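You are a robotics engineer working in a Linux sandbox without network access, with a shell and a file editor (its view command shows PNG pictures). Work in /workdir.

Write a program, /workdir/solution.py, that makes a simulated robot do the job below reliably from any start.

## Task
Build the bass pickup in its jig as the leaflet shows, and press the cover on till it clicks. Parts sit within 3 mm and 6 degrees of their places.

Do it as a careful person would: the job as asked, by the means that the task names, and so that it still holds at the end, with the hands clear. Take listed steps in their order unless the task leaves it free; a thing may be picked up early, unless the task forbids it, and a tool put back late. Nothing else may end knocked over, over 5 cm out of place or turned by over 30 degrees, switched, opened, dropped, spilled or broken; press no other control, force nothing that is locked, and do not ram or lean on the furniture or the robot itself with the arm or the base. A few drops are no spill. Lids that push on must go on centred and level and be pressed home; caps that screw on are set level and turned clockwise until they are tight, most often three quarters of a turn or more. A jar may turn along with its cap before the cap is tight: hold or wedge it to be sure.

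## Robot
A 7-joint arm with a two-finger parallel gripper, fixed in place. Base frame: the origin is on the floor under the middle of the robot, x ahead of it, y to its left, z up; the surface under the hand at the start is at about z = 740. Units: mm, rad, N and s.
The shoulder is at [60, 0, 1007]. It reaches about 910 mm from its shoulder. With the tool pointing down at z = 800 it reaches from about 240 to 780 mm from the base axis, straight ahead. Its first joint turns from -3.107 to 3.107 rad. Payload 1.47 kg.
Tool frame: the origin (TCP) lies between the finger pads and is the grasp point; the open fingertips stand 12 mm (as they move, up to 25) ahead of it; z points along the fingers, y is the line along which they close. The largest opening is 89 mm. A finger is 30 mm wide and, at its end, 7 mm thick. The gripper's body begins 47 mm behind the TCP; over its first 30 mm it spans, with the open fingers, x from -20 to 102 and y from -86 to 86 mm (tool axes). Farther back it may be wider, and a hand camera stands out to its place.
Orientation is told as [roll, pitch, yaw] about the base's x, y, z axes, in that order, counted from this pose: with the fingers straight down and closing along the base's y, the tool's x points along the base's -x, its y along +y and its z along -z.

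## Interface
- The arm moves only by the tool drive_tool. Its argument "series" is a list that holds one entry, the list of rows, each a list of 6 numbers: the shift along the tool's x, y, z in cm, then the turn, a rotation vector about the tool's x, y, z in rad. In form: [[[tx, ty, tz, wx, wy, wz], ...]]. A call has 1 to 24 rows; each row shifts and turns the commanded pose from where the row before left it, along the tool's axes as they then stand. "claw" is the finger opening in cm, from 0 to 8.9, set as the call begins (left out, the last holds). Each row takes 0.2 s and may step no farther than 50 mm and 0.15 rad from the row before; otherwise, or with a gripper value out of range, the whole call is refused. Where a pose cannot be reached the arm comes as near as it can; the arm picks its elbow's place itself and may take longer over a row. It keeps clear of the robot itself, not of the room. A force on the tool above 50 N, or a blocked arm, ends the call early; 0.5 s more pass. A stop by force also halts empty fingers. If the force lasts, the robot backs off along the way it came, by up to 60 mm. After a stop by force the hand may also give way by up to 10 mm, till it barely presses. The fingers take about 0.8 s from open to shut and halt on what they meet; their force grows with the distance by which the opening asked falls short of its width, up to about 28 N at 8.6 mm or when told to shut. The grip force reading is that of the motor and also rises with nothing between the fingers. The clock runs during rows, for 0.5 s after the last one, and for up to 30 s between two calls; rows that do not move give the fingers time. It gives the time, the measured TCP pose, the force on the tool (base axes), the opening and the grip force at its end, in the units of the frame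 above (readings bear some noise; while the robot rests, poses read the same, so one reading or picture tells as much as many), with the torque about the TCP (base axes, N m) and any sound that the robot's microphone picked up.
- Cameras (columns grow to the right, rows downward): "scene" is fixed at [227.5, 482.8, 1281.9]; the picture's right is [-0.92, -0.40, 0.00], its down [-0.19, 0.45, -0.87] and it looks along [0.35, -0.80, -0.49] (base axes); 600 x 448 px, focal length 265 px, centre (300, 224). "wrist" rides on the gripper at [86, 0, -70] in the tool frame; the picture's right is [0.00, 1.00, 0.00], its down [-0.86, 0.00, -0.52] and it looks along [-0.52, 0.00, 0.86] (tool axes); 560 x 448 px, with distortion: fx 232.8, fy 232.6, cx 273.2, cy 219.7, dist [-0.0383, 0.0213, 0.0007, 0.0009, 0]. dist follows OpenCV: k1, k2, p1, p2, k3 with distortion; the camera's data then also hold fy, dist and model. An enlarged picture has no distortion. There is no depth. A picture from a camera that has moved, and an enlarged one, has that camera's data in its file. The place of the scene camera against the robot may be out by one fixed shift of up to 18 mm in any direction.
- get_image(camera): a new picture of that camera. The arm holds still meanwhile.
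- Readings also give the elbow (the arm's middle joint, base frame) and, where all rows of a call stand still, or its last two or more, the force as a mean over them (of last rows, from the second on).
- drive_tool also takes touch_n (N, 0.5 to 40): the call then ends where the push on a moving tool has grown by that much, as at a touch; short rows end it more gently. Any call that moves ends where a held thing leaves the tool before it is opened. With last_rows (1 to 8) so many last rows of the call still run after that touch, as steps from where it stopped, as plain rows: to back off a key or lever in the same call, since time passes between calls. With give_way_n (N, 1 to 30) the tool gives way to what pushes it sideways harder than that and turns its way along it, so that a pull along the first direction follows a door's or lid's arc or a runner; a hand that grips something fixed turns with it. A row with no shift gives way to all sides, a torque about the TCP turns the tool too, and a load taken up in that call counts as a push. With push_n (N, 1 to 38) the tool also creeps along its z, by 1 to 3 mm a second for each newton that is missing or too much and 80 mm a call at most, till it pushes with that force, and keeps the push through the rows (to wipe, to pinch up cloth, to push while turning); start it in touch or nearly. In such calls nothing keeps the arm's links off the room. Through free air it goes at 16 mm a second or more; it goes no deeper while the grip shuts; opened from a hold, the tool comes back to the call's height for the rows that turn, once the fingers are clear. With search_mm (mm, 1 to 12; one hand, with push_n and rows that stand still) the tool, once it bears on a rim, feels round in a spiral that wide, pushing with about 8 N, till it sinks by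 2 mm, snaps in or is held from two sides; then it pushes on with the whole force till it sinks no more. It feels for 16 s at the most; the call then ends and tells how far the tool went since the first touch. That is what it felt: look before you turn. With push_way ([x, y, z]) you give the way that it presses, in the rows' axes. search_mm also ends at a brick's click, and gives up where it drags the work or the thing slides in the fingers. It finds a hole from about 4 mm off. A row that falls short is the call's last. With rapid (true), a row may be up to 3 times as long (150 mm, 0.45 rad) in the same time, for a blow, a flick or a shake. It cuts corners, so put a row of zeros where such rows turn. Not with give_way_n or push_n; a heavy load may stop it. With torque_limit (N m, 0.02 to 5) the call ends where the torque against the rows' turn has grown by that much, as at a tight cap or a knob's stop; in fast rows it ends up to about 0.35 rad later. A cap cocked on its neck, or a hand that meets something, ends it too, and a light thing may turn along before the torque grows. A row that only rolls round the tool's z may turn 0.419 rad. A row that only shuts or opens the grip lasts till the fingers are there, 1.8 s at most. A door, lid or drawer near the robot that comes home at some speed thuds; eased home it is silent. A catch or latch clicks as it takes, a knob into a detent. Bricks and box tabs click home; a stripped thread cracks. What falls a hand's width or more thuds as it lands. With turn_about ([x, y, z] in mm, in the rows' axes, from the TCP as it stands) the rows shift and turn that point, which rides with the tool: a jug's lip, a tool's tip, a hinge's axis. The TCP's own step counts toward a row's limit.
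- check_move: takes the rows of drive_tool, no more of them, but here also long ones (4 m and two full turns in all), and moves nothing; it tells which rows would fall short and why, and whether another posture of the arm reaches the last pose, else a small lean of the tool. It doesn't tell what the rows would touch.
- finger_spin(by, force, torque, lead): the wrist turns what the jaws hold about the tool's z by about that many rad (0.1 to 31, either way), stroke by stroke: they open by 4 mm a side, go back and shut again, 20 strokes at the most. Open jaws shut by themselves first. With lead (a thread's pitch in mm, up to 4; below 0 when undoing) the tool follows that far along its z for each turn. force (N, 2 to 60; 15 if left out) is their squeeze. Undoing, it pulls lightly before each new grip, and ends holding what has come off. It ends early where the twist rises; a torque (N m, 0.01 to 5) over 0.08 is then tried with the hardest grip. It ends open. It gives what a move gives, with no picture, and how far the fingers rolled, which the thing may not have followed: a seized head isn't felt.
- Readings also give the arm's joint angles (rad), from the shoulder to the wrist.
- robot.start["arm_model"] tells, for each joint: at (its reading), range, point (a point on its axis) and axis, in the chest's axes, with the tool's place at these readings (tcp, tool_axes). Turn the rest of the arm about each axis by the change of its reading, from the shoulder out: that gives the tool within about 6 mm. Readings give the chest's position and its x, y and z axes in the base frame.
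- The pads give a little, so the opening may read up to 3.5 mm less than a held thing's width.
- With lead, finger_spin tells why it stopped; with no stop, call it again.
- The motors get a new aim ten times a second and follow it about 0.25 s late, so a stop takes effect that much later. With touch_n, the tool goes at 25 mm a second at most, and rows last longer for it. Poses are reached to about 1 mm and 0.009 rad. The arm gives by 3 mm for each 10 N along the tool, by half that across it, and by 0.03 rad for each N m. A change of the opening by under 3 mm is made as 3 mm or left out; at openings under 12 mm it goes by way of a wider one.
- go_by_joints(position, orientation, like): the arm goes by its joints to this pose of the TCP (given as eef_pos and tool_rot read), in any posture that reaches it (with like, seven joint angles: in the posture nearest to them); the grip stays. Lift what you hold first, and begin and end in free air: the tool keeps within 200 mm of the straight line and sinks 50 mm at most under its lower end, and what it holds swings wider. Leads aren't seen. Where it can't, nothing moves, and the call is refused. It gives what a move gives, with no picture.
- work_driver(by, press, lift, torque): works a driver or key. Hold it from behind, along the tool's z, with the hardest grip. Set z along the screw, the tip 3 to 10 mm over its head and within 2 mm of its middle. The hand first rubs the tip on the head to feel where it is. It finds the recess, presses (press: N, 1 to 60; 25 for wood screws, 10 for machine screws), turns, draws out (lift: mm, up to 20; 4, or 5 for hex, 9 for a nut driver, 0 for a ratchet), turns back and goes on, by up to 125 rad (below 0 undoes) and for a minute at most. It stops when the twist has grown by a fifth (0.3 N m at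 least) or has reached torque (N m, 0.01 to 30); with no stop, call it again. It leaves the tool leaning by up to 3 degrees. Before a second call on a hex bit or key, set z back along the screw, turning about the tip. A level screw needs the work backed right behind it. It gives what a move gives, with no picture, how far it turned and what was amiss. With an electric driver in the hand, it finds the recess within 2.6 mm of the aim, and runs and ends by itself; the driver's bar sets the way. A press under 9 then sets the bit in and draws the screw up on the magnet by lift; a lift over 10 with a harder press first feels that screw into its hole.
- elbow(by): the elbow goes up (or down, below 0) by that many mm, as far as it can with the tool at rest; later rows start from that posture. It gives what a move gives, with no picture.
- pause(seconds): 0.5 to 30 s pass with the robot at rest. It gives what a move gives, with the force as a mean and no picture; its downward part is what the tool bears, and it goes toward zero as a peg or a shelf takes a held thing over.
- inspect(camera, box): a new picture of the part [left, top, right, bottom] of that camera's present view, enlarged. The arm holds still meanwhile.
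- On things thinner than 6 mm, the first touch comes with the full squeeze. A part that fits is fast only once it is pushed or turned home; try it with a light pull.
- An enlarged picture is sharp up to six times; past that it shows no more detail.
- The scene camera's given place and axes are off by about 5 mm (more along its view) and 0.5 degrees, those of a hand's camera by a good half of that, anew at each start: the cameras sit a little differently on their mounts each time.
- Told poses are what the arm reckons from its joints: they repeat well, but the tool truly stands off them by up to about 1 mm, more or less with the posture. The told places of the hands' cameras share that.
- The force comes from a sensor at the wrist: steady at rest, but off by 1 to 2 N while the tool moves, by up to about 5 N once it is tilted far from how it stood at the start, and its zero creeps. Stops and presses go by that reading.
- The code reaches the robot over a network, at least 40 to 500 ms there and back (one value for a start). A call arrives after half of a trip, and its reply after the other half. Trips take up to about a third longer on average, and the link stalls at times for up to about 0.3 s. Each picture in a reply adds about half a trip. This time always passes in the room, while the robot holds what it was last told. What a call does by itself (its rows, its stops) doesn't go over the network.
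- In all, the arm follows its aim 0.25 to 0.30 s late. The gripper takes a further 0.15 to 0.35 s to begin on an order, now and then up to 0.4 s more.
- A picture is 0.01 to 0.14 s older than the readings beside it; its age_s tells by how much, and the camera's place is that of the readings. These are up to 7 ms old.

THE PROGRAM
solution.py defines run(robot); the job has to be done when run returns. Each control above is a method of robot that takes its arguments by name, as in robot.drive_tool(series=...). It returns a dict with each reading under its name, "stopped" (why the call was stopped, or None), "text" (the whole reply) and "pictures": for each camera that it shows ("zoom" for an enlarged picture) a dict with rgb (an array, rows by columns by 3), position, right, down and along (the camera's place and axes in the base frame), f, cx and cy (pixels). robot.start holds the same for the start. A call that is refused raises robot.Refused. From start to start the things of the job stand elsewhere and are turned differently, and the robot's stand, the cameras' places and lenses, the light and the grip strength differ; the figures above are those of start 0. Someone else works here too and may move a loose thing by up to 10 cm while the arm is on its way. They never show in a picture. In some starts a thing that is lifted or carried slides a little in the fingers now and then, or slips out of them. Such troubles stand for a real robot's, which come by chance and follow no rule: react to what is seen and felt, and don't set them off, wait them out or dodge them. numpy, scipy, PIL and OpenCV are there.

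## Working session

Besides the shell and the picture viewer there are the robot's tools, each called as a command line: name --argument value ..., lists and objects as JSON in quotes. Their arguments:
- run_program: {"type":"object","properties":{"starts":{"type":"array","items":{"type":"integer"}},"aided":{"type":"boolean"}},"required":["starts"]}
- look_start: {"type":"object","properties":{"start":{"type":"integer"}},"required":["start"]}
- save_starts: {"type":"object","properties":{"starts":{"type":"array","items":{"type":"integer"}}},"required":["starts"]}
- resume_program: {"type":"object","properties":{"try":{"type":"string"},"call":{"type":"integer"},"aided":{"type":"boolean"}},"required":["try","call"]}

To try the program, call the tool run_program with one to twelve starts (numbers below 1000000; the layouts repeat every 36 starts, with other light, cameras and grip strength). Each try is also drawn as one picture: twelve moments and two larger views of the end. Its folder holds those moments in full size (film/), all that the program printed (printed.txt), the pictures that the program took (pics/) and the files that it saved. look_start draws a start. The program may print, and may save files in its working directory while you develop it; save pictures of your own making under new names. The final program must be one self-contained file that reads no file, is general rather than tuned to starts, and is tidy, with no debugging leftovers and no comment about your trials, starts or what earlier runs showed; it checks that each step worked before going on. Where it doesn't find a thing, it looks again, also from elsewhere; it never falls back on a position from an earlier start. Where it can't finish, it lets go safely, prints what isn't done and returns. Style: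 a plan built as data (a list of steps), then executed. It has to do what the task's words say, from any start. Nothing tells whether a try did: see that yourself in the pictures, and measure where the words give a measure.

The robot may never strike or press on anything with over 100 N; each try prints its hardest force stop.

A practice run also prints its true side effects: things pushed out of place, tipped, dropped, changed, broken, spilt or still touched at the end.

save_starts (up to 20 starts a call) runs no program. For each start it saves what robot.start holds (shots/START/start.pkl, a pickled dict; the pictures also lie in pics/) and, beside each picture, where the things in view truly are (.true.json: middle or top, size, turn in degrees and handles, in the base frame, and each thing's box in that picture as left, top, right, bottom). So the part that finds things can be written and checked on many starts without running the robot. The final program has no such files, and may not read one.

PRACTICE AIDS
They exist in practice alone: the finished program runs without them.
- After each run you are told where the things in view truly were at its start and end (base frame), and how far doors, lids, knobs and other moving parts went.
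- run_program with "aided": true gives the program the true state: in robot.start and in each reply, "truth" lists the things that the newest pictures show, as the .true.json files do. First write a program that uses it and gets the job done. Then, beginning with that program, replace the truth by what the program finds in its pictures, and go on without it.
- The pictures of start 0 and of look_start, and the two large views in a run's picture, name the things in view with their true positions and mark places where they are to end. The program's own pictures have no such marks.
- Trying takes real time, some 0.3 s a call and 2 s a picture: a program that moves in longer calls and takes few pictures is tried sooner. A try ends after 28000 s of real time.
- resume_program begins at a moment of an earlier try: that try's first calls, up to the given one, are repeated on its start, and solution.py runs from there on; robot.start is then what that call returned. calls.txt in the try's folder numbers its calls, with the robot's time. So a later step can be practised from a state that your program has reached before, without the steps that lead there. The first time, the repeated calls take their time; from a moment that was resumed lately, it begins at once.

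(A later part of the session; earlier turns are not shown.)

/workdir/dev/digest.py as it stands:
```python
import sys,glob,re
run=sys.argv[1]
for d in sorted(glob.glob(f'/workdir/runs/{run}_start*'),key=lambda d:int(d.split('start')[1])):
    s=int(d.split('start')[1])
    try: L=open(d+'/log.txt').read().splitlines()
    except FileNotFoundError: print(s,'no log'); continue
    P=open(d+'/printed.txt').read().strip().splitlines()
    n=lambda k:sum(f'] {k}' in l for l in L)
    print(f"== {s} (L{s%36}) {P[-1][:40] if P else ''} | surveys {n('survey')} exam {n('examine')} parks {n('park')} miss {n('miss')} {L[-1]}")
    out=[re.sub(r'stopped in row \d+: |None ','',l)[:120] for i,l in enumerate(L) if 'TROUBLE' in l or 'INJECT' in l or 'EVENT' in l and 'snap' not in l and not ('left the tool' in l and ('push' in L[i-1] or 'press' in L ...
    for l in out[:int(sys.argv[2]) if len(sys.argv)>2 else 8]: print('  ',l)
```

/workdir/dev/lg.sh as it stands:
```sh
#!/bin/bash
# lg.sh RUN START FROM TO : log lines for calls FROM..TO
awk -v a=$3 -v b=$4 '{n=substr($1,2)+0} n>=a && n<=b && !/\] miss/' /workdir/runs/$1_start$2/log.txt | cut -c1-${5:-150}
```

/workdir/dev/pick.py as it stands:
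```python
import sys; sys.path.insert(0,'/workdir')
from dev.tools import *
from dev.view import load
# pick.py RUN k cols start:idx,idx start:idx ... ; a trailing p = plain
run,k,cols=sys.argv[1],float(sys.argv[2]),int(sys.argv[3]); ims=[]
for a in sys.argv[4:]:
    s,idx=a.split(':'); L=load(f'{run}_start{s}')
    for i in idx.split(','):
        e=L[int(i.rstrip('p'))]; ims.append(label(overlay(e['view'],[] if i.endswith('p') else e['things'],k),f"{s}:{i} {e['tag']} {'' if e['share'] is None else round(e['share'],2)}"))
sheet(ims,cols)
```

run_program --starts '[312,313,314,315,316,317,318,319,320,321,322,323]'

```text
start 312: the program ran to its end; ended at 693 s after 299 calls; force stops 0; side effects: none; picture: runs/033_start312/film.png
truly, at the start (base frame, mm): pickup base plate middle [493.0, -227.0, 756.0], turned 179.0 degrees; ceramic bar magnet middle [708.0, -272.0, 744.0], turned 15.0 degrees; wound bass coil middle [518.0, -119.0, 746.0], turned 89.0 degrees; wound bass coil middle [786.0, -71.0, 746.0], turned 13.0 degrees; steel pole piece middle [748.0, -181.0, 751.0], turned -106.0 degrees; steel pole piece middle [671.0, 126.0, 751.0], turned -66.0 degrees; steel pole piece middle [720.0, -200.0, 751.0], turned 96.0 degrees; steel pole piece middle [567.0, -113.0, 751.0], turned 177.0 degrees; steel pole piece middle [485.0, -171.0, 751.0], turned -99.0 degrees; steel pole piece middle [554.0, -75.0, 751.0], turned -37.0 degrees; steel pole piece middle [475.0, -121.0, 751.0], turned 108.0 degrees; bass pickup cover middle [748.0, 21.0, 751.0], turned -28.0 degrees; tuner washer middle [696.0, 380.0, 761.0], turned -90.0 degrees; pole piece stand middle [607.0, 35.0, 748.0], turned -90.0 degrees; tuner washer middle [696.0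, 420.0, 761.0], turned -90.0 degrees; brass tuner nut middle [738.0, 380.0, 763.0], turned -90.0 degrees
truly, at the end (base frame, mm): pickup base plate middle [647.0, -149.0, 767.0], turned -90.0 degrees; wound bass coil middle [659.0, -150.0, 772.0], turned 90.0 degrees; wound bass coil middle [635.0, -149.0, 772.0], turned -89.0 degrees; steel pole piece middle [635.0, -159.0, 771.0], turned -71.0 degrees; steel pole piece middle [635.0, -140.0, 771.0], turned -11.0 degrees; steel pole piece middle [659.0, -121.0, 771.0], turned -72.0 degrees; steel pole piece middle [635.0, -178.0, 771.0], turned 108.0 degrees; steel pole piece middle [634.0, -121.0, 771.0], turned -163.0 degrees; steel pole piece middle [658.0, -159.0, 771.0], turned -74.0 degrees; steel pole piece middle [658.0, -140.0, 771.0], turned -16.0 degrees; steel pole piece middle [659.0, -178.0, 771.0], turned 126.0 degrees; bass pickup cover middle [647.0, -149.0, 771.0], turned -90.0 degrees; plate rest middle [527.0, -289.0, 745.0], turned -79.0 degrees; pole piece stand middle [607.0, 35.0, 748.0], turned -90.0 degrees; pickup leaflet middle [974.0, -140.0, 873.0], turned -89.0 degrees
The pickup is built.

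start 313: the program ran to its end; ended at 861 s after 334 calls; force stops 0; side effects: none; picture: runs/033_start313/film.png
truly, at the start (base frame, mm): pickup base plate middle [637.0, -75.0, 751.0], turned -86.0 degrees; ceramic bar magnet middle [593.0, -194.0, 744.0], turned 60.0 degrees; wound bass coil middle [720.0, -32.0, 746.0], turned 115.0 degrees; wound bass coil middle [613.0, -296.0, 746.0], turned 70.0 degrees; steel pole piece middle [427.0, 41.0, 752.0], turned 56.0 degrees; steel pole piece middle [557.0, 263.0, 751.0], turned -122.0 degrees; steel pole piece middle [618.0, 46.0, 751.0], turned 146.0 degrees; steel pole piece middle [603.0, 87.0, 751.0], turned -71.0 degrees; steel pole piece middle [581.0, 219.0, 751.0], turned -158.0 degrees; steel pole piece middle [444.0, -69.0, 751.0], turned 112.0 degrees; steel pole piece middle [358.0, -96.0, 751.0], turned 86.0 degrees; steel pole piece middle [414.0, -221.0, 751.0], turned -157.0 degrees; bass pickup cover middle [698.0, 111.0, 751.0], turned -59.0 degrees; pole piece stand middle [435.0, 119.0, 748.0], turned -56.0 degrees; plate rest middle [482.0, -210.0, 745.0], turned -90.0 degrees
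truly, at the end (base frame, mm): pickup base plate middle [547.0, -50.0, 767.0], turned -90.0 degrees; wound bass coil middle [558.0, -50.0, 772.0], turned 90.0 degrees; wound bass coil middle [535.0, -50.0, 772.0], turned 90.0 degrees; steel pole piece middle [535.0, -22.0, 771.0], turned 102.0 degrees; steel pole piece middle [535.0, -79.0, 771.0], turned -153.0 degrees; steel pole piece middle [535.0, -41.0, 771.0], turned 146.0 degrees; steel pole piece middle [558.0, -22.0, 771.0], turned -72.0 degrees; steel pole piece middle [535.0, -60.0, 771.0], turned 173.0 degrees; steel pole piece middle [559.0, -60.0, 771.0], turned 132.0 degrees; steel pole piece middle [559.0, -79.0, 771.0], turned 108.0 degrees; steel pole piece middle [559.0, -41.0, 771.0], turned -125.0 degrees; bass pickup cover middle [547.0, -50.0, 771.0], turned -90.0 degrees; plate rest middle [482.0, -210.0, 745.0], turned -90.0 degrees; pole piece stand middle [435.0, 119.0, 748.0], turned -56.0 degrees; pickup leaflet middle [874.0, -28.0, 873.0], turned -91.0 degrees
The pickup is built.

start 314: the program ran to its end; ended at 707 s after 316 calls; force stops 0; side effects: none; picture: runs/033_start314/film.png
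truly, at the start (base frame, mm): pickup base plate middle [408.0, -92.0, 751.0], turned 153.0 degrees; ceramic bar magnet middle [597.0, 106.0, 744.0], turned -59.0 degrees; wound bass coil middle [679.0, -98.0, 746.0], turned -175.0 degrees; wound bass coil middle [649.0, -228.0, 746.0], turned 6.0 degrees; steel pole piece middle [629.0, 57.0, 751.0], turned -18.0 degrees; steel pole piece middle [403.0, 19.0, 751.0], turned -13.0 degrees; steel pole piece middle [727.0, -40.0, 751.0], turned 51.0 degrees; steel pole piece middle [660.0, 74.0, 751.0], turned 150.0 degrees; steel pole piece middle [429.0, 262.0, 751.0], turned 101.0 degrees; steel pole piece middle [641.0, -67.0, 745.0], turned 178.0 degrees; bass pickup cover middle [615.0, 222.0, 751.0], turned 118.0 degrees; plate rest middle [482.0, -210.0, 745.0], turned -90.0 degrees
truly, at the end (base frame, mm): pickup base plate middle [547.0, -49.0, 767.0], turned -90.0 degrees; wound bass coil middle [560.0, -50.0, 772.0], turned 90.0 degrees; wound bass coil middle [536.0, -50.0, 772.0], turned 90.0 degrees; steel pole piece middle [559.0, -21.0, 771.0], turned -49.0 degrees; steel pole piece middle [536.0, -40.0, 771.0], turned -11.0 degrees; steel pole piece middle [536.0, -78.0, 771.0], turned -180.0 degrees; steel pole piece middle [560.0, -78.0, 771.0], turned -20.0 degrees; steel pole piece middle [536.0, -59.0, 771.0], turned 101.0 degrees; steel pole piece middle [560.0, -40.0, 771.0], turned 134.0 degrees; steel pole piece middle [559.0, -59.0, 771.0], turned 78.0 degrees; steel pole piece middle [536.0, -22.0, 771.0], turned 15.0 degrees; bass pickup cover middle [547.0, -49.0, 771.0], turned 90.0 degrees; plate rest middle [482.0, -210.0, 745.0], turned -90.0 degrees; pole piece stand middle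 [507.0, 135.0, 748.0], turned -90.0 degrees; pickup leaflet middle [867.0, -20.0, 873.0], turned -92.0 degrees
The pickup is built.

start 315: the program ran to its end; ended at 1139 s after 459 calls; force stops 0; side effects: none; picture: runs/033_start315/film.png
truly, at the start (base frame, mm): pickup base plate middle [379.0, -175.0, 751.0], turned -12.0 degrees; ceramic bar magnet middle [618.0, -313.0, 744.0], turned 8.0 degrees; wound bass coil middle [371.0, -48.0, 746.0], turned 59.0 degrees; wound bass coil middle [687.0, -168.0, 746.0], turned -175.0 degrees; steel pole piece middle [698.0, -6.0, 751.0], turned -131.0 degrees; steel pole piece middle [458.0, -164.0, 751.0], turned -133.0 degrees; steel pole piece middle [374.0, 193.0, 751.0], turned -36.0 degrees; steel pole piece middle [547.0, -17.0, 752.0], turned -167.0 degrees; steel pole piece middle [605.0, -21.0, 751.0], turned 155.0 degrees; steel pole piece middle [395.0, 28.0, 751.0], turned -143.0 degrees; steel pole piece middle [654.0, -263.0, 751.0], turned -4.0 degrees; steel pole piece middle [679.0, -106.0, 751.0], turned 85.0 degrees; bass pickup cover middle [660.0, 52.0, 751.0], turned -9.0 degrees; pole piece stand middle [507.0, 85.0, 748.0], turned -90.0 degrees; plate rest middle [482.0, -260.0, 745.0], turned -90.0 degrees
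truly, at the end (base frame, mm): pickup base plate middle [548.0, -100.0, 767.0], turned 90.0 degrees; wound bass coil middle [536.0, -100.0, 772.0], turned 91.0 degrees; wound bass coil middle [560.0, -100.0, 772.0], turned 90.0 degrees; steel pole piece middle [536.0, -129.0, 771.0], turned -137.0 degrees; steel pole piece middle [560.0, -90.0, 771.0], turned -111.0 degrees; steel pole piece middle [536.0, -71.0, 771.0], turned -77.0 degrees; steel pole piece middle [560.0, -128.0, 771.0], turned -169.0 degrees; steel pole piece middle [536.0, -91.0, 771.0], turned 47.0 degrees; steel pole piece middle [560.0, -110.0, 771.0], turned -160.0 degrees; steel pole piece middle [536.0, -110.0, 771.0], turned 24.0 degrees; steel pole piece middle [560.0, -72.0, 771.0], turned 94.0 degrees; bass pickup cover middle [548.0, -100.0, 771.0], turned -90.0 degrees; plate rest middle [482.0, -260.0, 745.0], turned -90.0 degrees; pole piece stand middle [507.0, 85.0, 748.0], turned -90.0 degrees; pickup leaflet middle [873.0, -113.0, 873.0], turned -90.0 degrees
magnet into the plate's recess: the arm was stopped: stopped in row 8: the held thing left the tool; the commanded pose is now the measured one
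magnet into the plate's recess: the arm was stopped: stopped in row 7: the held thing left the tool; the commanded pose is now the measured one
The pickup is built.

start 316: the program ran to its end; ended at 696 s after 303 calls; force stops 0; side effects: none; picture: runs/033_start316/film.png
truly, at the start (base frame, mm): pickup base plate middle [550.0, -342.0, 751.0], turned -154.0 degrees; ceramic bar magnet middle [627.0, 80.0, 744.0], turned -105.0 degrees; wound bass coil middle [360.0, -83.0, 746.0], turned -155.0 degrees; wound bass coil middle [703.0, -159.0, 746.0], turned -86.0 degrees; steel pole piece middle [403.0, 66.0, 751.0], turned -28.0 degrees; steel pole piece middle [429.0, -60.0, 751.0], turned -143.0 degrees; steel pole piece middle [364.0, 1.0, 751.0], turned -11.0 degrees; steel pole piece middle [423.0, 135.0, 751.0], turned 110.0 degrees; steel pole piece middle [662.0, 179.0, 751.0], turned -10.0 degrees; steel pole piece middle [651.0, 19.0, 751.0], turned 161.0 degrees; steel pole piece middle [669.0, -33.0, 751.0], turned -109.0 degrees; bass pickup cover middle [583.0, 273.0, 751.0], turned -150.0 degrees; plate rest middle [482.0, -210.0, 745.0], turned -90.0 degrees; pole piece stand middle [507.0, 135.0, 748.0], turned -90.0 degrees
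truly, at the end (base frame, mm): pickup base plate middle [547.0, -49.0, 767.0], turned -90.0 degrees; wound bass coil middle [559.0, -50.0, 772.0], turned -90.0 degrees; wound bass coil middle [536.0, -50.0, 772.0], turned -90.0 degrees; steel pole piece middle [559.0, -59.0, 771.0], turned -46.0 degrees; steel pole piece middle [560.0, -21.0, 771.0], turned -136.0 degrees; steel pole piece middle [559.0, -78.0, 771.0], turned -11.0 degrees; steel pole piece middle [536.0, -78.0, 771.0], turned 139.0 degrees; steel pole piece middle [559.0, -40.0, 771.0], turned 67.0 degrees; steel pole piece middle [536.0, -40.0, 771.0], turned -24.0 degrees; steel pole piece middle [535.0, -21.0, 771.0], turned 168.0 degrees; steel pole piece middle [536.0, -59.0, 771.0], turned -103.0 degrees; bass pickup cover middle [547.0, -49.0, 771.0], turned 90.0 degrees; plate rest middle [482.0, -210.0, 745.0], turned -90.0 degrees; pole piece stand middle [507.0, 135.0, 748.0], turned -90.0 degrees; pickup leaflet middle [855.0, 15.0, 873.0], turned -85.0 degrees
The pickup is built.

start 317: the program ran to its end; ended at 840 s after 347 calls; force stops 0; side effects: none; picture: runs/033_start317/film.png
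truly, at the start (base frame, mm): pickup base plate middle [453.0, -79.0, 751.0], turned 120.0 degrees; ceramic bar magnet middle [707.0, 175.0, 744.0], turned 141.0 degrees; wound bass coil middle [782.0, -236.0, 746.0], turned -55.0 degrees; wound bass coil middle [568.0, -319.0, 746.0], turned 65.0 degrees; steel pole piece middle [541.0, -24.0, 751.0], turned 91.0 degrees; steel pole piece middle [745.0, 241.0, 751.0], turned -146.0 degrees; steel pole piece middle [781.0, 134.0, 751.0], turned 90.0 degrees; steel pole piece middle [687.0, 73.0, 751.0], turned 104.0 degrees; steel pole piece middle [689.0, 188.0, 759.0], turned 18.0 degrees; steel pole piece middle [751.0, 118.0, 751.0], turned -101.0 degrees; steel pole piece middle [717.0, 115.0, 751.0], turned 15.0 degrees; steel pole piece middle [668.0, 254.0, 751.0], turned 54.0 degrees; bass pickup cover middle [777.0, 37.0, 751.0], turned -12.0 degrees; pole piece stand middle [607.0, 135.0, 748.0], turned -90.0 degrees
truly, at the end (base frame, mm): pickup base plate middle [647.0, -50.0, 767.0], turned -90.0 degrees; wound bass coil middle [636.0, -50.0, 772.0], turned -90.0 degrees; wound bass coil middle [660.0, -50.0, 772.0], turned 90.0 degrees; steel pole piece middle [636.0, -41.0, 771.0], turned 93.0 degrees; steel pole piece middle [659.0, -21.0, 771.0], turned 140.0 degrees; steel pole piece middle [636.0, -78.0, 771.0], turned 115.0 degrees; steel pole piece middle [659.0, -59.0, 771.0], turned 108.0 degrees; steel pole piece middle [636.0, -22.0, 771.0], turned 19.0 degrees; steel pole piece middle [636.0, -59.0, 771.0], turned -116.0 degrees; steel pole piece middle [659.0, -40.0, 771.0], turned 9.0 degrees; steel pole piece middle [659.0, -78.0, 771.0], turned 37.0 degrees; bass pickup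 cover middle [647.0, -50.0, 771.0], turned -90.0 degrees; plate rest middle [582.0, -210.0, 745.0], turned -90.0 degrees; pole piece stand middle [607.0, 135.0, 748.0], turned -90.0 degrees; pickup leaflet middle [976.0, -78.0, 873.0], turned -92.0 degrees
The pickup is built.

start 318: the program ran to its end; ended at 1305 s after 488 calls; force stops 0; side effects: none; picture: runs/033_start318/film.png
truly, at the start (base frame, mm): pickup base plate middle [361.0, -361.0, 751.0], turned -170.0 degrees; ceramic bar magnet middle [447.0, -84.0, 744.0], turned -176.0 degrees; wound bass coil middle [669.0, -219.0, 746.0], turned -109.0 degrees; wound bass coil middle [591.0, -334.0, 746.0], turned -5.0 degrees; steel pole piece middle [628.0, 40.0, 751.0], turned 118.0 degrees; steel pole piece middle [386.0, -290.0, 751.0], turned 67.0 degrees; steel pole piece middle [439.0, -6.0, 751.0], turned 75.0 degrees; steel pole piece middle [624.0, -63.0, 751.0], turned -69.0 degrees; steel pole piece middle [461.0, -145.0, 751.0], turned 28.0 degrees; steel pole piece middle [642.0, -149.0, 751.0], turned -25.0 degrees; steel pole piece middle [595.0, -192.0, 751.0], turned -66.0 degrees; bass pickup cover middle [379.0, -194.0, 751.0], turned -30.0 degrees; plate rest middle [482.0, -310.0, 745.0], turned -90.0 degrees
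truly, at the end (base frame, mm): pickup base plate middle [548.0, -150.0, 767.0], turned -90.0 degrees; wound bass coil middle [559.0, -150.0, 772.0], turned -89.0 degrees; wound bass coil middle [536.0, -150.0, 772.0], turned 90.0 degrees; steel pole piece middle [559.0, -141.0, 771.0], turned -165.0 degrees; steel pole piece middle [537.0, -159.0, 771.0], turned 105.0 degrees; steel pole piece middle [559.0, -122.0, 772.0], turned 111.0 degrees; steel pole piece middle [559.0, -179.0, 771.0], turned 72.0 degrees; steel pole piece middle [537.0, -178.0, 771.0], turned -75.0 degrees; steel pole piece middle [559.0, -160.0, 771.0], turned 44.0 degrees; steel pole piece middle [536.0, -141.0, 771.0], turned -20.0 degrees; steel pole piece middle [536.0, -122.0, 771.0], turned -165.0 degrees; bass pickup cover middle [548.0, -150.0, 771.0], turned -91.0 degrees; plate rest middle [482.0, -310.0, 745.0], turned -90.0 degrees; pole piece stand middle [507.0, 35.0, 748.0], turned -90.0 degrees; pickup leaflet middle [870.0, -129.0, 873.0], turned -88.0 degrees
plate into the jig: the plate does not go into its seat
The pickup is built.

start 319: the program ran to its end; ended at 864 s after 365 calls; force stops 0; side effects: none; picture: runs/033_start319/film.png
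truly, at the start (base frame, mm): pickup base plate middle [388.0, -46.0, 751.0], turned 129.0 degrees; ceramic bar magnet middle [545.0, -236.0, 744.0], turned 174.0 degrees; wound bass coil middle [842.0, -19.0, 746.0], turned 100.0 degrees; wound bass coil middle [648.0, -184.0, 746.0], turned -4.0 degrees; steel pole piece middle [532.0, 85.0, 751.0], turned 131.0 degrees; steel pole piece middle [763.0, 118.0, 751.0], turned 23.0 degrees; steel pole piece middle [563.0, 53.0, 751.0], turned -20.0 degrees; steel pole piece middle [497.0, 180.0, 751.0], turned 56.0 degrees; steel pole piece middle [526.0, 143.0, 751.0], turned -100.0 degrees; bass pickup cover middle [756.0, 245.0, 751.0], turned 117.0 degrees; plate rest middle [582.0, -110.0, 745.0], turned -90.0 degrees
truly, at the end (base frame, mm): pickup base plate middle [647.0, 51.0, 767.0], turned -90.0 degrees; wound bass coil middle [636.0, 51.0, 772.0], turned 90.0 degrees; wound bass coil middle [659.0, 51.0, 772.0], turned -90.0 degrees; steel pole piece middle [636.0, 60.0, 771.0], turned 120.0 degrees; steel pole piece middle [659.0, 80.0, 771.0], turned 9.0 degrees; steel pole piece middle [636.0, 79.0, 771.0], turned 34.0 degrees; steel pole piece middle [636.0, 22.0, 771.0], turned -169.0 degrees; steel pole piece middle [636.0, 41.0, 771.0], turned -18.0 degrees; steel pole piece middle [659.0, 23.0, 771.0], turned 25.0 degrees; steel pole piece middle [660.0, 60.0, 771.0], turned -122.0 degrees; steel pole piece middle [660.0, 42.0, 771.0], turned -70.0 degrees; bass pickup cover middle [647.0, 51.0, 771.0], turned 90.0 degrees; plate rest middle [582.0, -110.0, 745.0], turned -90.0 degrees; pole piece stand middle [607.0, 235.0, 748.0], turned -90.0 degrees; pickup leaflet middle [977.0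, 64.0, 873.0], turned -89.0 degrees
plate into the jig: the plate is not where it was
The pickup is built.

start 320: the program ran to its end; ended at 689 s after 299 calls; force stops 0; side effects: none; picture: runs/033_start320/film.png
truly, at the start (base frame, mm): pickup base plate middle [410.0, -59.0, 751.0], turned 135.0 degrees; ceramic bar magnet middle [781.0, -19.0, 744.0], turned -25.0 degrees; wound bass coil middle [770.0, -126.0, 746.0], turned 170.0 degrees; wound bass coil middle [691.0, -293.0, 746.0], turned 169.0 degrees; steel pole piece middle [676.0, 158.0, 751.0], turned 140.0 degrees; steel pole piece middle [529.0, 145.0, 751.0], turned 82.0 degrees; steel pole piece middle [519.0, -150.0, 751.0], turned -172.0 degrees; steel pole piece middle [583.0, -173.0, 751.0], turned -55.0 degrees; steel pole piece middle [684.0, -182.0, 751.0], turned -49.0 degrees; steel pole piece middle [501.0, 238.0, 751.0], turned 142.0 degrees; steel pole piece middle [493.0, 25.0, 751.0], turned -2.0 degrees; steel pole piece middle [498.0, 169.0, 751.0], turned -74.0 degrees; bass pickup cover middle [721.0, 100.0, 751.0], turned 175.0 degrees; pole piece stand middle [607.0, 85.0, 748.0], turned -90.0 degrees; plate rest middle [582.0, -260.0, 745.0], turned -90.0 degrees
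truly, at the end (base frame, mm): pickup base plate middle [647.0, -100.0, 767.0], turned -90.0 degrees; wound bass coil middle [659.0, -100.0, 772.0], turned 90.0 degrees; wound bass coil middle [635.0, -100.0, 772.0], turned 90.0 degrees; steel pole piece middle [635.0, -128.0, 771.0], turned 138.0 degrees; steel pole piece middle [659.0, -91.0, 771.0], turned 77.0 degrees; steel pole piece middle [635.0, -90.0, 771.0], turned -167.0 degrees; steel pole piece middle [659.0, -72.0, 771.0], turned -68.0 degrees; steel pole piece middle [635.0, -72.0, 771.0], turned -43.0 degrees; steel pole piece middle [659.0, -110.0, 771.0], turned 115.0 degrees; steel pole piece middle [635.0, -109.0, 771.0], turned -14.0 degrees; steel pole piece middle [658.0, -128.0, 771.0], turned -65.0 degrees; bass pickup cover middle [647.0, -100.0, 771.0], turned 90.0 degrees; plate rest middle [582.0, -260.0, 745.0], turned -90.0 degrees; pole piece stand middle [607.0, 85.0, 748.0], turned -90.0 degrees; pickup leaflet middle [969.0, -66.0, 873.0], turned -89.0 degrees
The pickup is built.

start 321: the program ran to its end; ended at 692 s after 306 calls; force stops 0; side effects: none; picture: runs/033_start321/film.png
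truly, at the start (base frame, mm): pickup base plate middle [727.0, -291.0, 751.0], turned 94.0 degrees; ceramic bar magnet middle [777.0, -118.0, 744.0], turned 156.0 degrees; wound bass coil middle [751.0, 18.0, 746.0], turned -71.0 degrees; wound bass coil middle [576.0, -347.0, 746.0], turned 150.0 degrees; steel pole piece middle [572.0, -124.0, 751.0], turned 86.0 degrees; steel pole piece middle [540.0, -62.0, 751.0], turned -43.0 degrees; steel pole piece middle [450.0, -142.0, 751.0], turned -77.0 degrees; steel pole piece middle [452.0, -83.0, 751.0], turned -79.0 degrees; steel pole piece middle [500.0, 0.0, 751.0], turned -180.0 degrees; steel pole piece middle [486.0, -135.0, 751.0], turned 163.0 degrees; steel pole piece middle [700.0, 39.0, 751.0], turned -38.0 degrees; steel pole piece middle [528.0, 217.0, 751.0], turned -54.0 degrees; bass pickup cover middle [415.0, -5.0, 751.0], turned 44.0 degrees
truly, at the end (base frame, mm): pickup base plate middle [648.0, -100.0, 767.0], turned -90.0 degrees; wound bass coil middle [660.0, -100.0, 772.0], turned -89.0 degrees; wound bass coil middle [636.0, -100.0, 772.0], turned 90.0 degrees; steel pole piece middle [636.0, -109.0, 771.0], turned 98.0 degrees; steel pole piece middle [659.0, -71.0, 771.0], turned -39.0 degrees; steel pole piece middle [659.0, -128.0, 771.0], turned -49.0 degrees; steel pole piece middle [660.0, -109.0, 771.0], turned -63.0 degrees; steel pole piece middle [636.0, -71.0, 771.0], turned -177.0 degrees; steel pole piece middle [659.0, -90.0, 771.0], turned 178.0 degrees; steel pole piece middle [636.0, -128.0, 771.0], turned -48.0 degrees; steel pole piece middle [636.0, -90.0, 771.0], turned -71.0 degrees; bass pickup cover middle [648.0, -100.0, 771.0], turned 90.0 degrees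; plate rest middle [582.0, -260.0, 745.0], turned -90.0 degrees; pole piece stand middle [607.0, 85.0, 748.0], turned -90.0 degrees; pickup leaflet middle [979.0, -117.0, 873.0], turned -91.0 degrees
The pickup is built.

start 322: the program ran to its end; ended at 707 s after 317 calls; force stops 0; side effects: none; picture: runs/033_start322/film.png
truly, at the start (base frame, mm): pickup base plate middle [762.0, 89.0, 751.0], turned 0.0 degrees; ceramic bar magnet middle [815.0, 11.0, 744.0], turned -35.0 degrees; wound bass coil middle [711.0, -217.0, 746.0], turned -8.0 degrees; wound bass coil middle [785.0, -108.0, 746.0], turned -77.0 degrees; steel pole piece middle [560.0, 89.0, 751.0], turned -16.0 degrees; steel pole piece middle [496.0, 239.0, 751.0], turned 152.0 degrees; steel pole piece middle [757.0, -12.0, 751.0], turned 105.0 degrees; steel pole piece middle [505.0, 207.0, 751.0], turned -180.0 degrees; steel pole piece middle [670.0, 394.0, 751.0], turned -33.0 degrees; steel pole piece middle [413.0, 259.0, 751.0], turned -180.0 degrees; steel pole piece middle [557.0, -26.0, 751.0], turned -43.0 degrees; steel pole piece middle [526.0, 167.0, 751.0], turned -113.0 degrees; bass pickup cover middle [724.0, 257.0, 751.0], turned 161.0 degrees; plate rest middle [582.0, -110.0, 745.0], turned -90.0 degrees; pole piece stand middle [607.0, 235.0, 748.0], turned -90.0 degrees
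truly, at the end (base frame, mm): pickup base plate middle [647.0, 50.0, 767.0], turned 90.0 degrees; wound bass coil middle [660.0, 50.0, 772.0], turned -90.0 degrees; wound bass coil middle [636.0, 51.0, 772.0], turned -90.0 degrees; steel pole piece middle [659.0, 41.0, 771.0], turned -8.0 degrees; steel pole piece middle [660.0, 60.0, 771.0], turned 117.0 degrees; steel pole piece middle [636.0, 41.0, 771.0], turned 102.0 degrees; steel pole piece middle [635.0, 80.0, 771.0], turned 146.0 degrees; steel pole piece middle [636.0, 60.0, 771.0], turned 42.0 degrees; steel pole piece middle [636.0, 22.0, 771.0], turned 133.0 degrees; steel pole piece middle [660.0, 79.0, 771.0], turned -46.0 degrees; steel pole piece middle [660.0, 22.0, 771.0], turned -138.0 degrees; bass pickup cover middle [647.0, 50.0, 771.0], turned 90.0 degrees; plate rest middle [582.0, -110.0, 745.0], turned -90.0 degrees; pole piece stand middle [607.0, 235.0, 748.0], turned -90.0 degrees; pickup leaflet middle [976.0, 93.0, 873.0], turned -89.0 degrees
The pickup is built.

start 323: the program ran to its end; ended at 796 s after 336 calls; force stops 0; side effects: none; picture: runs/033_start323/film.png
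truly, at the start (base frame, mm): pickup base plate middle [630.0, -159.0, 759.0], turned -102.0 degrees; ceramic bar magnet middle [706.0, 222.0, 744.0], turned -164.0 degrees; wound bass coil middle [823.0, -166.0, 746.0], turned 13.0 degrees; wound bass coil middle [436.0, -26.0, 746.0], turned 168.0 degrees; steel pole piece middle [375.0, 112.0, 751.0], turned -114.0 degrees; steel pole piece middle [682.0, 176.0, 751.0], turned 177.0 degrees; steel pole piece middle [539.0, 300.0, 751.0], turned -20.0 degrees; steel pole piece middle [522.0, -161.0, 751.0], turned 25.0 degrees; steel pole piece middle [594.0, 8.0, 751.0], turned -38.0 degrees; steel pole piece middle [586.0, -46.0, 751.0], turned 56.0 degrees; steel pole piece middle [561.0, 25.0, 751.0], turned -62.0 degrees; steel pole piece middle [712.0, 271.0, 751.0], turned -1.0 degrees; bass pickup cover middle [738.0, -67.0, 751.0], turned -149.0 degrees; plate rest middle [608.0, -158.0, 745.0], turned -113.0 degrees
truly, at the end (base frame, mm): pickup base plate middle [647.0, 50.0, 767.0], turned -90.0 degrees; wound bass coil middle [636.0, 50.0, 772.0], turned 90.0 degrees; wound bass coil middle [659.0, 50.0, 772.0], turned 90.0 degrees; steel pole piece middle [635.0, 60.0, 771.0], turned -137.0 degrees; steel pole piece middle [660.0, 22.0, 771.0], turned 168.0 degrees; steel pole piece middle [660.0, 41.0, 771.0], turned -49.0 degrees; steel pole piece middle [636.0, 22.0, 771.0], turned 49.0 degrees; steel pole piece middle [636.0, 79.0, 771.0], turned -46.0 degrees; steel pole piece middle [635.0, 40.0, 771.0], turned 54.0 degrees; steel pole piece middle [660.0, 79.0, 771.0], turned -81.0 degrees; steel pole piece middle [659.0, 60.0, 771.0], turned -13.0 degrees; bass pickup cover middle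 [647.0, 50.0, 771.0], turned -90.0 degrees; pole piece stand middle [607.0, 235.0, 748.0], turned -90.0 degrees; plate rest middle [608.0, -158.0, 745.0], turned -113.0 degrees; pickup leaflet middle [935.0, 91.0, 873.0], turned -95.0 degrees
far coil onto its pins: the coil is not where it was
The pickup is built.
```

```bash
cd /workdir; python3 dev/digest.py 033 6 | grep -v "^== .*surveys 1 "; dev/lg.sh 033 318 30 235 200
```

```text
== 315 (L27) The pickup is built. | surveys 3 exam 3 parks 2 miss 0 [459 p110] cpu 358
   [86 p27] EVENT the held thing left the tool [580.5, -197.7, 821.3]
   [87 p27] TROUBLE magnet into the plate's recess the arm was stopped: the held thing left the tool; the commanded pose is
   [162 p50] EVENT the held thing left the tool [454.9, -167.1, 820.5]
   [163 p50] TROUBLE magnet into the plate's recess the arm was stopped: the held thing left the tool; the commanded pose i
== 318 (L30) The pickup is built. | surveys 2 exam 16 parks 2 miss 0 [488 p132] cpu 334
   [131 p48] TROUBLE plate into the jig the plate does not go into its seat
== 319 (L31) The pickup is built. | surveys 2 exam 0 parks 2 miss 0 [365 p83] cpu 126
   [53 p21] TROUBLE plate into the jig the plate is not where it was
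== 323 (L35) The pickup is built. | surveys 2 exam 0 parks 0 miss 0 [336 p77] cpu 215
   [96 p27] TROUBLE far coil onto its pins the coil is not where it was
[47 p20] calibration [-0.9  3.5  1.4  0.9  1.2  1.2  1.5  2.4 -1.7] [0.6 0.4 0.7 0.4 0.6]
[49 p20] press 0.54 [-0.3  0.3 -0.1] [ 0.7 -0. ]
[50 p20] rise -0.5413601349978308
[57 p23] examine pole 1 [439.4  -5.2 740. ] yaw 0.1 tilt 0.0 0.82
[64 p26] examine pole 1 [ 595.4 -193.9  740. ] yaw 2.3 tilt 0.0 0.87
[70 p29] examine pole 1 [ 642.5 -151.   740.1] yaw -7.4 tilt 0.0 0.91
[76 p32] examine pole 1 [699.  -88.3 740. ] yaw -35.2 tilt 0.0 0.89
[78 p32] unwind [0.675, 0.695, -1.491, 2.276, 0.857, 1.002, 0.956]
[81 p32] unwound [-0.695, 0.091, -0.031, 2.334, 0.005, 0.723, 1.573]
[86 p35] examine pole 1 [ 387.2 -290.6  740. ] yaw -53.5 tilt 0.0 0.62
[92 p38] examine pole 1 [ 462.  -145.6  740. ] yaw -4.3 tilt 0.0 0.58
[98 p41] examine pole 1 [624.6 -63.4 740. ] yaw -71.2 tilt 0.0 0.79
[104 p44] examine pole 1 [628.9  40.9 740. ] yaw -11.9 tilt 0.0 0.73
[104 p44] survey jig(548,-151,0) stand(510,38,0) cover(380,-195,0) plate(362,-363,0) rest(486,-310,0) coil(671,-219,0) coil(595,-333,0) magnet(447,-85,0) pole(439,-5,0) pole(595,-194,0) pole(642,-151,
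[106 p45] look plate [ 361.4 -362.   741. ] yaw 9.6 tilt 0.5 0.96 moved [-0.5  0.8  1. ]
[108 p45] down cost 0.1 lean 1 twist 2.6 open 89 floor False [0.9 0.1 0.7] [ 0.4 -0.1  0. ]
[109 p45] grip 81.9 [ 0.5 -0.1  0.1]
[112 p46] hover plate 0.84 slid [-0.2 -0.5 -2.6] [-8.9  4.8  1.1]
[114 p46] touch [ 0.2 -0.7  5.4] fall 0.0 [0.2 0.3 0.2]
[115 p46] search [-0.9  1.2  2.4] [1.1 2.2 7.6] 
[119 p47] hover plate 0.84 slid [ 0.2 -0.2 -0.4] [ -1.4   0.1 -15. ]
[121 p47] touch [-0.8 -0.2  5.2] fall 0.0 [0.1 0.4 1. ]
[122 p47] search [-7.   0.9  4.2] [-0.7  0.1  7.3] 
[126 p48] hover plate 0.83 slid [-0.2  0.  -0. ] [12.7  1.6 -1.6]
[128 p48] touch [ 0.6 -0.3  5.3] fall 0.0 [ 0.6  0.2 -0.1]
[129 p48] search [-4.7 -1.2  4.6] [-0.7 -0.6  7.4] 
[131 p48] TROUBLE plate into the jig the plate does not go into its seat
[133 p49] hover plate 0.89 slid [ 0.1  0.  -0. ] [-3.2 -1.6  0.1]
[136 p49] park plate [360.  80. 740.] yaw 104.9 tilt 0.0 [ 0.7 -0.7  1.9] [ 1.  -0.1  0. ]
[141 p50] placed plate 0.35 [-0.2 -0.7  1.2] [0.3 0.7 1.4]
[168 p62] unwind [-0.326, 0.602, 1.403, 1.669, -0.604, 1.395, -0.408]
[170 p62] unwound [0.675, 0.201, 0.084, 1.7, -0.016, 1.244, -0.808]
[183 p69] examine pole 1 [439.8  -6.7 740. ] yaw 32.0 tilt 0.0 0.83
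[189 p72] examine pole 1 [ 461.3 -146.6  740. ] yaw -51.2 tilt 0.0 0.58
[195 p75] examine pole 1 [ 595.7 -192.8  740. ] yaw 18.0 tilt 0.0 0.75
[201 p78] examine pole 1 [698.9 -88.1 740. ] yaw -25.5 tilt 0.0 0.76
[207 p81] examine pole 1 [ 386.5 -290.6  740. ] yaw 5.6 tilt 0.0 0.81
[213 p84] examine pole 1 [625.  -63.8 740. ] yaw -25.5 tilt 0.0 0.81
[219 p87] examine pole 1 [628.8  39.8 740. ] yaw -9.3 tilt 0.0 0.79
[225 p90] examine pole 1 [ 642.5 -151.   740. ] yaw 114.6 tilt 0.0 0.61
[225 p90] survey jig(548,-151,0) stand(508,35,0) cover(382,-193,0) plate(361,79,0) rest(483,-311,0) coil(670,-218,0) coil(595,-333,0) magnet(448,-85,0) pole(440,-7,0) pole(461,-147,0) pole(596,-193,0)
[227 p91] look plate [360.4  80.7 740. ] yaw 105.5 tilt 0.1 0.94 moved [-1.   1.5  0. ]
[229 p91] down cost 0.2 lean 0 twist 3.2 open 89 floor False [ 0.7 -0.5 -0.2] [1.  0.2 0.1]
[230 p91] grip 81.9 [1.1 0.3 0.4]
[233 p92] hover plate 0.81 slid [-0.2 -0.4 -0.7] [-8.7 -2.5  1.8]
[235 p92] touch [ 0.4 -0.3  4.4] fall 0.0 [0.7 0.2 0.4]
```

```bash
cd /workdir; dev/lg.sh 033 318 235 500 130; grep -h calibration runs/03[23]_start*/log.txt | cut -c1-120; python3 dev/pick.py 033 0.5 3 318:3,16,19,45,46,92
```

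```text
[235 p92] touch [ 0.4 -0.3  4.4] fall 0.0 [0.7 0.2 0.4]
[236 p92] search [-1.2  0.3  0.8] [ 2.2 -1.3  7.6] 
[241 p93] placed plate 0.89 [-0.1  0.   0.5] [0.4 0.5 0.7]
[243 p93] press -0.13 [1.  0.4 0.9] [ 0.  -0.2]
[246 p93] press -0.03 [1.  0.1 1. ] [ 0.2 -0.2]
[249 p94] look magnet [447.2 -84.1 740. ] yaw 3.5 tilt 0.0 0.87 moved [-0.5  0.9 -0. ]
[251 p94] down cost 0.2 lean 0 twist 3.4 open 22 floor False [-0.4  0.2  0. ] [1.1 0.5 0.3]
[252 p94] grip 12.0 [1.1 0.5 0.4]
[255 p95] hover magnet 0.79 slid [-1.  -0.5 -0.1] [2.4 8.2 3.2]
[257 p95] touch [ 0.5 -1.  -0.4] fall 0.0 [1.3 0.5 0.7]
[258 p95] search [ 0.5 -1.4 -0.5] [-1.   1.6  8. ] 
[263 p96] placed magnet 0.72 [-1.6 -1.   2.9] [1.7 1.2 3.6]
[265 p96] press -0.6 [0.6 0.2 0.7] [-0.2 -0.1]
[268 p96] press -0.6 [0.8 0.4 0.9] [-0.2  0.3]
[271 p97] look coil [ 670.  -220.1  740. ] yaw 70.5 tilt 0.1 0.94 moved [ 0.1 -1.7  0. ]
[273 p97] down cost 0.0 lean 0 twist 1.6 open 32 floor False [ 0.1 -0.5  0.4] [0.9 0.3 0.3]
[274 p97] grip 22.1 [0.8 0.2 0.5]
[277 p98] hover coil 0.88 slid [ 0.4 -0.5 -0.8] [ 3.5 -0.4 10.9]
[279 p98] touch [-0.2  0.7  0.2] fall 0.0 [1.1 0.1 0.5]
[280 p98] search [-0.9  0.9  0.4] [-1.1  0.1  7.6] 
[285 p99] placed coil 0.94 [0.3 0.5 0.6] [0.4 0.7 1. ]
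[287 p99] press -0.2 [0.9 0.5 0.9] [-0.1 -0.6]
[290 p99] press -0.4 [1.1 0.5 0.9] [-0.1 -0.1]
[293 p100] look coil [ 591.5 -337.1  740. ] yaw 174.5 tilt 0.1 0.9 moved [-4.  -4.4  0. ]
[295 p100] down cost 0.1 lean 0 twist 0.5 open 32 floor False [-0.2 -0.   0.1] [1.3 0.6 0.1]
[296 p100] grip 22.1 [1.4 0.4 0.4]
[299 p101] hover coil 0.82 slid [-0.1 -0.5 -0.5] [ 6.7 -3.6 11.4]
[301 p101] touch [ 0.7 -0.8 13.3] fall 8.7 [0.9 0.2 0.4]
[302 p101] search [-1.2  1.1  7.8] [ 0.6 -1.1  7.1] 
[307 p102] placed coil 0.93 [0.7 0.3 0.4] [0.8 0.3 0.7]
[309 p102] press -0.3 [0.9 0.9 0.3] [ 0.2 -0.1]
[312 p102] press -0.2 [1.1 1.1 0.5] [ 0.7 -0.3]
[315 p103] look pole [439.5  -5.6 740. ] yaw 39.4 tilt 0.1 0.91 moved [-0.3  1.  -0. ]
[317 p103] down cost 0.0 lean 0 twist 1.5 open 20 floor False [ 0.8 -0.3 -0.1] [1.  0.7 0.3]
[318 p103] grip 9.1 [1.  0.7 0.3]
[321 p104] hover pole 0.9 slid [ 0.6 -0.4 -0.2] [ 8.2 16.9 -0.4]
[323 p104] touch [ 0.1 -0.3  6.1] fall 6.4 [0.8 1.  1.3]
[327 p105] placed pole 0.95 [-0.9 -0.2  1.6] [0.9 0.2 1.6]
[329 p105] press -0.2 [1.2 0.9 0.8] [0.3 0.1]
[332 p106] look pole [ 461.4 -145.2  740. ] yaw -48.3 tilt 0.0 0.9 moved [0.1 1.4 0. ]
[334 p106] down cost 0.0 lean 0 twist 1.6 open 20 floor False [-0.  -0.3  0.3] [1.2 0.8 0.1]
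[335 p106] grip 9.1 [1.2 0.9 0.1]
[338 p107] hover pole 0.89 slid [ 0.6 -0.4 -0.1] [ 7.1 16.1 -0.3]
[340 p107] touch [0.4 0.2 5.3] fall 5.8 [0.9 0.9 1. ]
[344 p108] placed pole 0.93 [ 0.  -0.7  0.6] [0.  0.7 0.7]
[346 p108] press -0.1 [1.1 0.9 0.8] [0.3 0.3]
[349 p109] look pole [699.1 -87.2 740. ] yaw -31.4 tilt 0.0 0.88 moved [0.3 0.9 0. ]
[351 p109] down cost 0.0 lean 0 twist 1.7 open 20 floor False [-0.   1.2  0.7] [1.1 0.8 0.3]
[352 p109] grip 9.1 [1.1 0.8 0.3]
[355 p110] hover pole 0.87 slid [ 0.  -0.4 -0.5] [ 9.  18.3 -0.3]
[357 p110] touch [ 0.3 -0.2  5.6] fall 5.8 [1.  1.  0.7]
[361 p111] placed pole 0.93 [-1.  -0.7  1.4] [1.  0.7 1.4]
[363 p111] press -0.1 [0.8 1.2 0.5] [0.7 0.8]
[366 p112] look pole [ 386.7 -290.5  740. ] yaw -3.2 tilt 0.0 0.91 moved [ 0.3  0.1 -0. ]
[368 p112] down cost 0.0 lean 0 twist 1.5 open 20 floor False [0.3 0.7 0.4] [1.2 0.8 0. ]
[369 p112] grip 9.6 [1.2 0.8 0. ]
[372 p113] hover pole 0.89 slid [ 0.4 -0.4  0.2] [ 4.2 16.9 -0.3]
[374 p113] touch [0.4 0.4 5.3] fall 5.4 [1.5 1.1 0.6]
[378 p114] placed pole 0.9 [ 0.1 -0.1  0.4] [0.2 0.1 0.4]
[380 p114] press -0.1 [1.2 1.1 0.8] [0.7 0.2]
[383 p115] look pole [625.2 -63.3 740. ] yaw -30.4 tilt 0.0 0.91 moved [ 0.2  0.5 -0. ]
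[385 p115] down cost 0.0 lean 0 twist 1.7 open 20 floor False [-0.3  0.   0.9] [ 0.9  1.2 -0.1]
[386 p115] grip 9.6 [ 0.9  1.2 -0. ]
[389 p116] hover pole 0.76 slid [-0.3 -0.5 -0.5] [ 6.4 12.  -0.1]
[391 p116] touch [-0.9 -0.4  5.2] fall 5.6 [1.4 1.3 0.4]
[395 p117] placed pole 0.9 [-0.9  0.8 -0.1] [1.  0.8 0.1]
[397 p117] press -0.2 [-0.8  2.5  7.9] [0.7 0.4]
[400 p118] look pole [629.   40.3 740. ] yaw -20.9 tilt 0.0 0.9 moved [ 0.1  0.5 -0. ]
[402 p118] down cost 0.0 lean 0 twist 1.7 open 20 floor False [-0.1 -0.3  0.9] [1.2 1.2 0.2]
[403 p118] grip 9.1 [1.3 1.1 0.3]
[406 p119] hover pole 0.84 slid [ 0.2 -0.4 -0.5] [ 4.6 16.9 -0.2]
[408 p119] touch [0.8 0.4 5.4] fall 5.7 [1.6 1.  0.8]
[412 p120] placed pole 0.92 [-0.9 -1.3  1.8] [0.9 1.3 1.9]
[414 p120] press 0.0 [1.5 1.3 0.9] [1.  0.1]
[417 p121] look pole [ 642.6 -150.   740. ] yaw 107.5 tilt 0.0 0.88 moved [0.1 1.  0. ]
[419 p121] down cost 0.0 lean 0 twist 1.6 open 20 floor False [ 0.1  0.1 -0.7] [1.4 1.  0.3]
[420 p121] grip 9.1 [1.4 1.  0.3]
[423 p122] hover pole 0.85 slid [ 0.  -0.4 -0.6] [ 5.8 19.3 -0.3]
[425 p122] touch [0.4 0.  6.9] fall 7.2 [1.3 1.  0.3]
[429 p123] placed pole 0.93 [-0.9 -0.6  1.9] [0.9 0.6 1.9]
[431 p123] press 0.1 [1.4 1.  0.8] [0.3 0.5]
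[434 p124] look pole [ 594.9 -192.8  740. ] yaw 18.1 tilt 0.0 0.87 moved [-0.7 -0.  -0. ]
[436 p124] down cost 2.8 lean 0 twist 3.5 open 20 floor False [ 0.3 -0.2  0.6] [1.  1.3 0.4]
[437 p124] grip 9.1 [1.  1.3 0.3]
[440 p125] hover pole 0.82 slid [-0.  -0.3 -0.6] [10.2 28.1 -0.3]
[442 p126] hover pole 0.87 slid [ 0.1 -0.  -0.2] [-0.6 -1.  -0.3]
[444 p126] park pole [ 640. -320.  740.] yaw 61.1 tilt 0.0 [0.3 0.3 0.8] [0.8 1.1 0.8]
[448 p127] look pole [ 640.1 -319.   740. ] yaw 51.9 tilt 0.0 0.91 moved [0.1 1.  0. ]
[450 p127] down cost 0.0 lean 0 twist 1.7 open 20 floor False [ 0.5 -0.1 -0.2] [1.1 1.1 0.2]
[451 p127] grip 9.1 [1.2 1.  0.4]
[454 p128] hover pole 0.87 slid [ 0.1 -0.5 -0.6] [ 3.3 17.9 -0.1]
[456 p128] touch [ 0.8 -0.2  6.7] fall 6.7 [1.2 1.5 0.5]
[460 p129] placed pole 0.89 [-1.  -0.7  1.4] [1.  0.7 1.4]
[462 p129] press -0.1 [1.3 1.2 0.7] [-0.1 -0.1]
[465 p130] look cover [ 379.2 -193.6  740. ] yaw 150.5 tilt 0.2 0.96 moved [-2.6 -0.4  0. ]
[467 p130] down cost 0.2 lean 0 twist 3.2 open 62 floor False [ 0.7 -0.2  0.9] [1.4 1.2 0.1]
[468 p130] grip 52.5 [1.1 1.3 2. ]
[471 p131] hover cover 0.91 slid [ 0.4 -0.6 -0.5] [-0.1  8.6  7.2]
[473 p131] touch [ 0.3 -0.  17.6] fall 0.0 [ 1.3  1.3 -0.2]
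[474 p131] search [ 0.  -0.4  1.7] [0.5 1.4 7.5] 
[479 p132] placed cover 0.97 [-0.3 -0.2  1.7] [0.6 0.7 1.8]
[481 p132] press 1.28 [1.2 1.6 0.8] [ 1.  -0.5]
[484 p132] press 1.28 [1.2 1.4 1.2] [-0.3 -0.5]
[485 p132] EVENT snap None [550.0, -151.3, 806.2]
[485 p132] push 24 -0.52 [-4.4  4.  20. ] True
[486 p132] EVENT None stopped in row 3: the held thing left the tool [546.2, -150.3, 809.6]
[488 p132] cpu 334
[47 p20] calibration [ 1.   1.6 -1.8  0.6 -0.4  0.8 -1.1 -1.3 -1.7] [0.2 0.2 0.2 0.4 0.4]
[48 p20] calibration [-3.6 -2.6 -0.2  0.4  0.1  0.   0.3 -1.7 -1.7] [0.6 0.2 0.4 0.6 0.6]
[47 p20] calibration [-0.4 -1.7 -0.5 -1.6  1.2  0.4 -0.2  0.3 -1.6] [0.2 0.4 0.3 0.3 0.7]
[48 p20] calibration [ 1.2  0.7  1.8  1.   0.8 -0.5 -0.1  0.4 -1.5] [0.6 0.3 0.3 0.7 0.7]
[47 p20] calibration [-1.6  2.2  2.2 -0.6  1.2 -0.1 -1.   0.4 -1.8] [0.2 0.4 0.3 0.3 0.5]
[48 p20] calibration [ 0.5  0.1 -2.7  0.1 -0.2 -0.8  0.5  0.9 -1.6] [0.2 0.4 0.1 0.3 0.6]
[47 p20] calibration [ 2.2 -1.6 -1.4 -0.1  0.5 -0.4 -0.  -0.5 -1.8] [0.2 0.5 0.2 0.2 0.6]
[48 p20] calibration [-1.6 -1.1  1.9 -2.   0.7  0.4  0.8  1.  -1.5] [0.2 0.4 0.3 0.4 0.7]
[47 p20] calibration [ 2.3  0.5 -1.8  0.8  0.4 -0.8  0.9 -0.5 -1.6] [0.2 0.6 0.3 0.3 0.5]
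[47 p20] calibration [-0.4  0.2 -8.1 -1.5  0.5 -0.1 -0.3 -2.7 -1.7] [0.4 0.3 0.3 0.6 0.5]
[48 p20] calibration [ 2.2 -1.3 -0.  -0.  -0.7 -0.3  0.4  1.7 -1.8] [0.2 0.4 0.3 0.4 0.4]
[47 p20] calibration [ 1.5 -1.1  1.5 -0.5  0.1 -1.1  0.2  0.1 -1.6] [0.2 0.5 0.2 0.7 0.4]
[47 p20] calibration [-2.3  2.3  0.3 -0.6  0.4  1.   2.4  0.9 -1.7] [0.5 0.3 0.2 0.5 0.5]
[48 p20] calibration [ 1.3  2.7  0.   0.8 -1.1 -0.3  0.5 -1.3 -1.5] [0.3 0.4 0.3 0.6 0.4]
[47 p20] calibration [ 0.1  2.4 -1.8 -0.7  0.1 -1.  -1.7 -1.2 -1.7] [0.3 0.3 0.3 0.6 0.4]
[47 p20] calibration [ 1.1  0.4 -2.   0.  -0.5 -0.2  0.5 -1.3 -1.9] [0.4 0.5 0.2 0.3 0.5]
[48 p20] calibration [-3.4  0.3 -3.   0.2  0.8  0.3  0.1 -1.  -1.5] [0.5 0.4 0.4 0.8 0.6]
[47 p20] calibration [ 3.7 -2.4 -1.1 -0.6 -0.5  1.2  0.   1.2 -1.9] [0.2 0.3 0.2 0.3 0.4]
[47 p20] calibration [-0.9  3.5  1.4  0.9  1.2  1.2  1.5  2.4 -1.7] [0.6 0.4 0.7 0.4 0.6]
[47 p20] calibration [ 0.9 -0.9  1.  -1.4 -0.8 -0.6 -0.1 -0.5 -1.7] [0.3 0.5 0.2 0.3 0.7]
[48 p20] calibration [ 0.9  2.   4.2 -0.4 -0.1  0.3  2.2  0.8 -1.8] [0.2 0.2 0.2 0.6 0.5]
[47 p20] calibration [ 0.9  0.7 -6.4  0.2  0.4  1.2  0.3  1.1 -2.2] [0.2 0.4 0.2 0.3 0.5]
[47 p20] calibration [-0.9  2.2 -6.9 -0.7 -0.3 -0.7  0.  -1.  -1.8] [0.4 0.4 0.4 0.5 0.4]
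[47 p20] calibration [-2.  -4.3 -3.2 -0.3  2.2  1.1 -2.6 -0.2 -1.6] [0.2 0.3 0.4 0.4 0.5]
```

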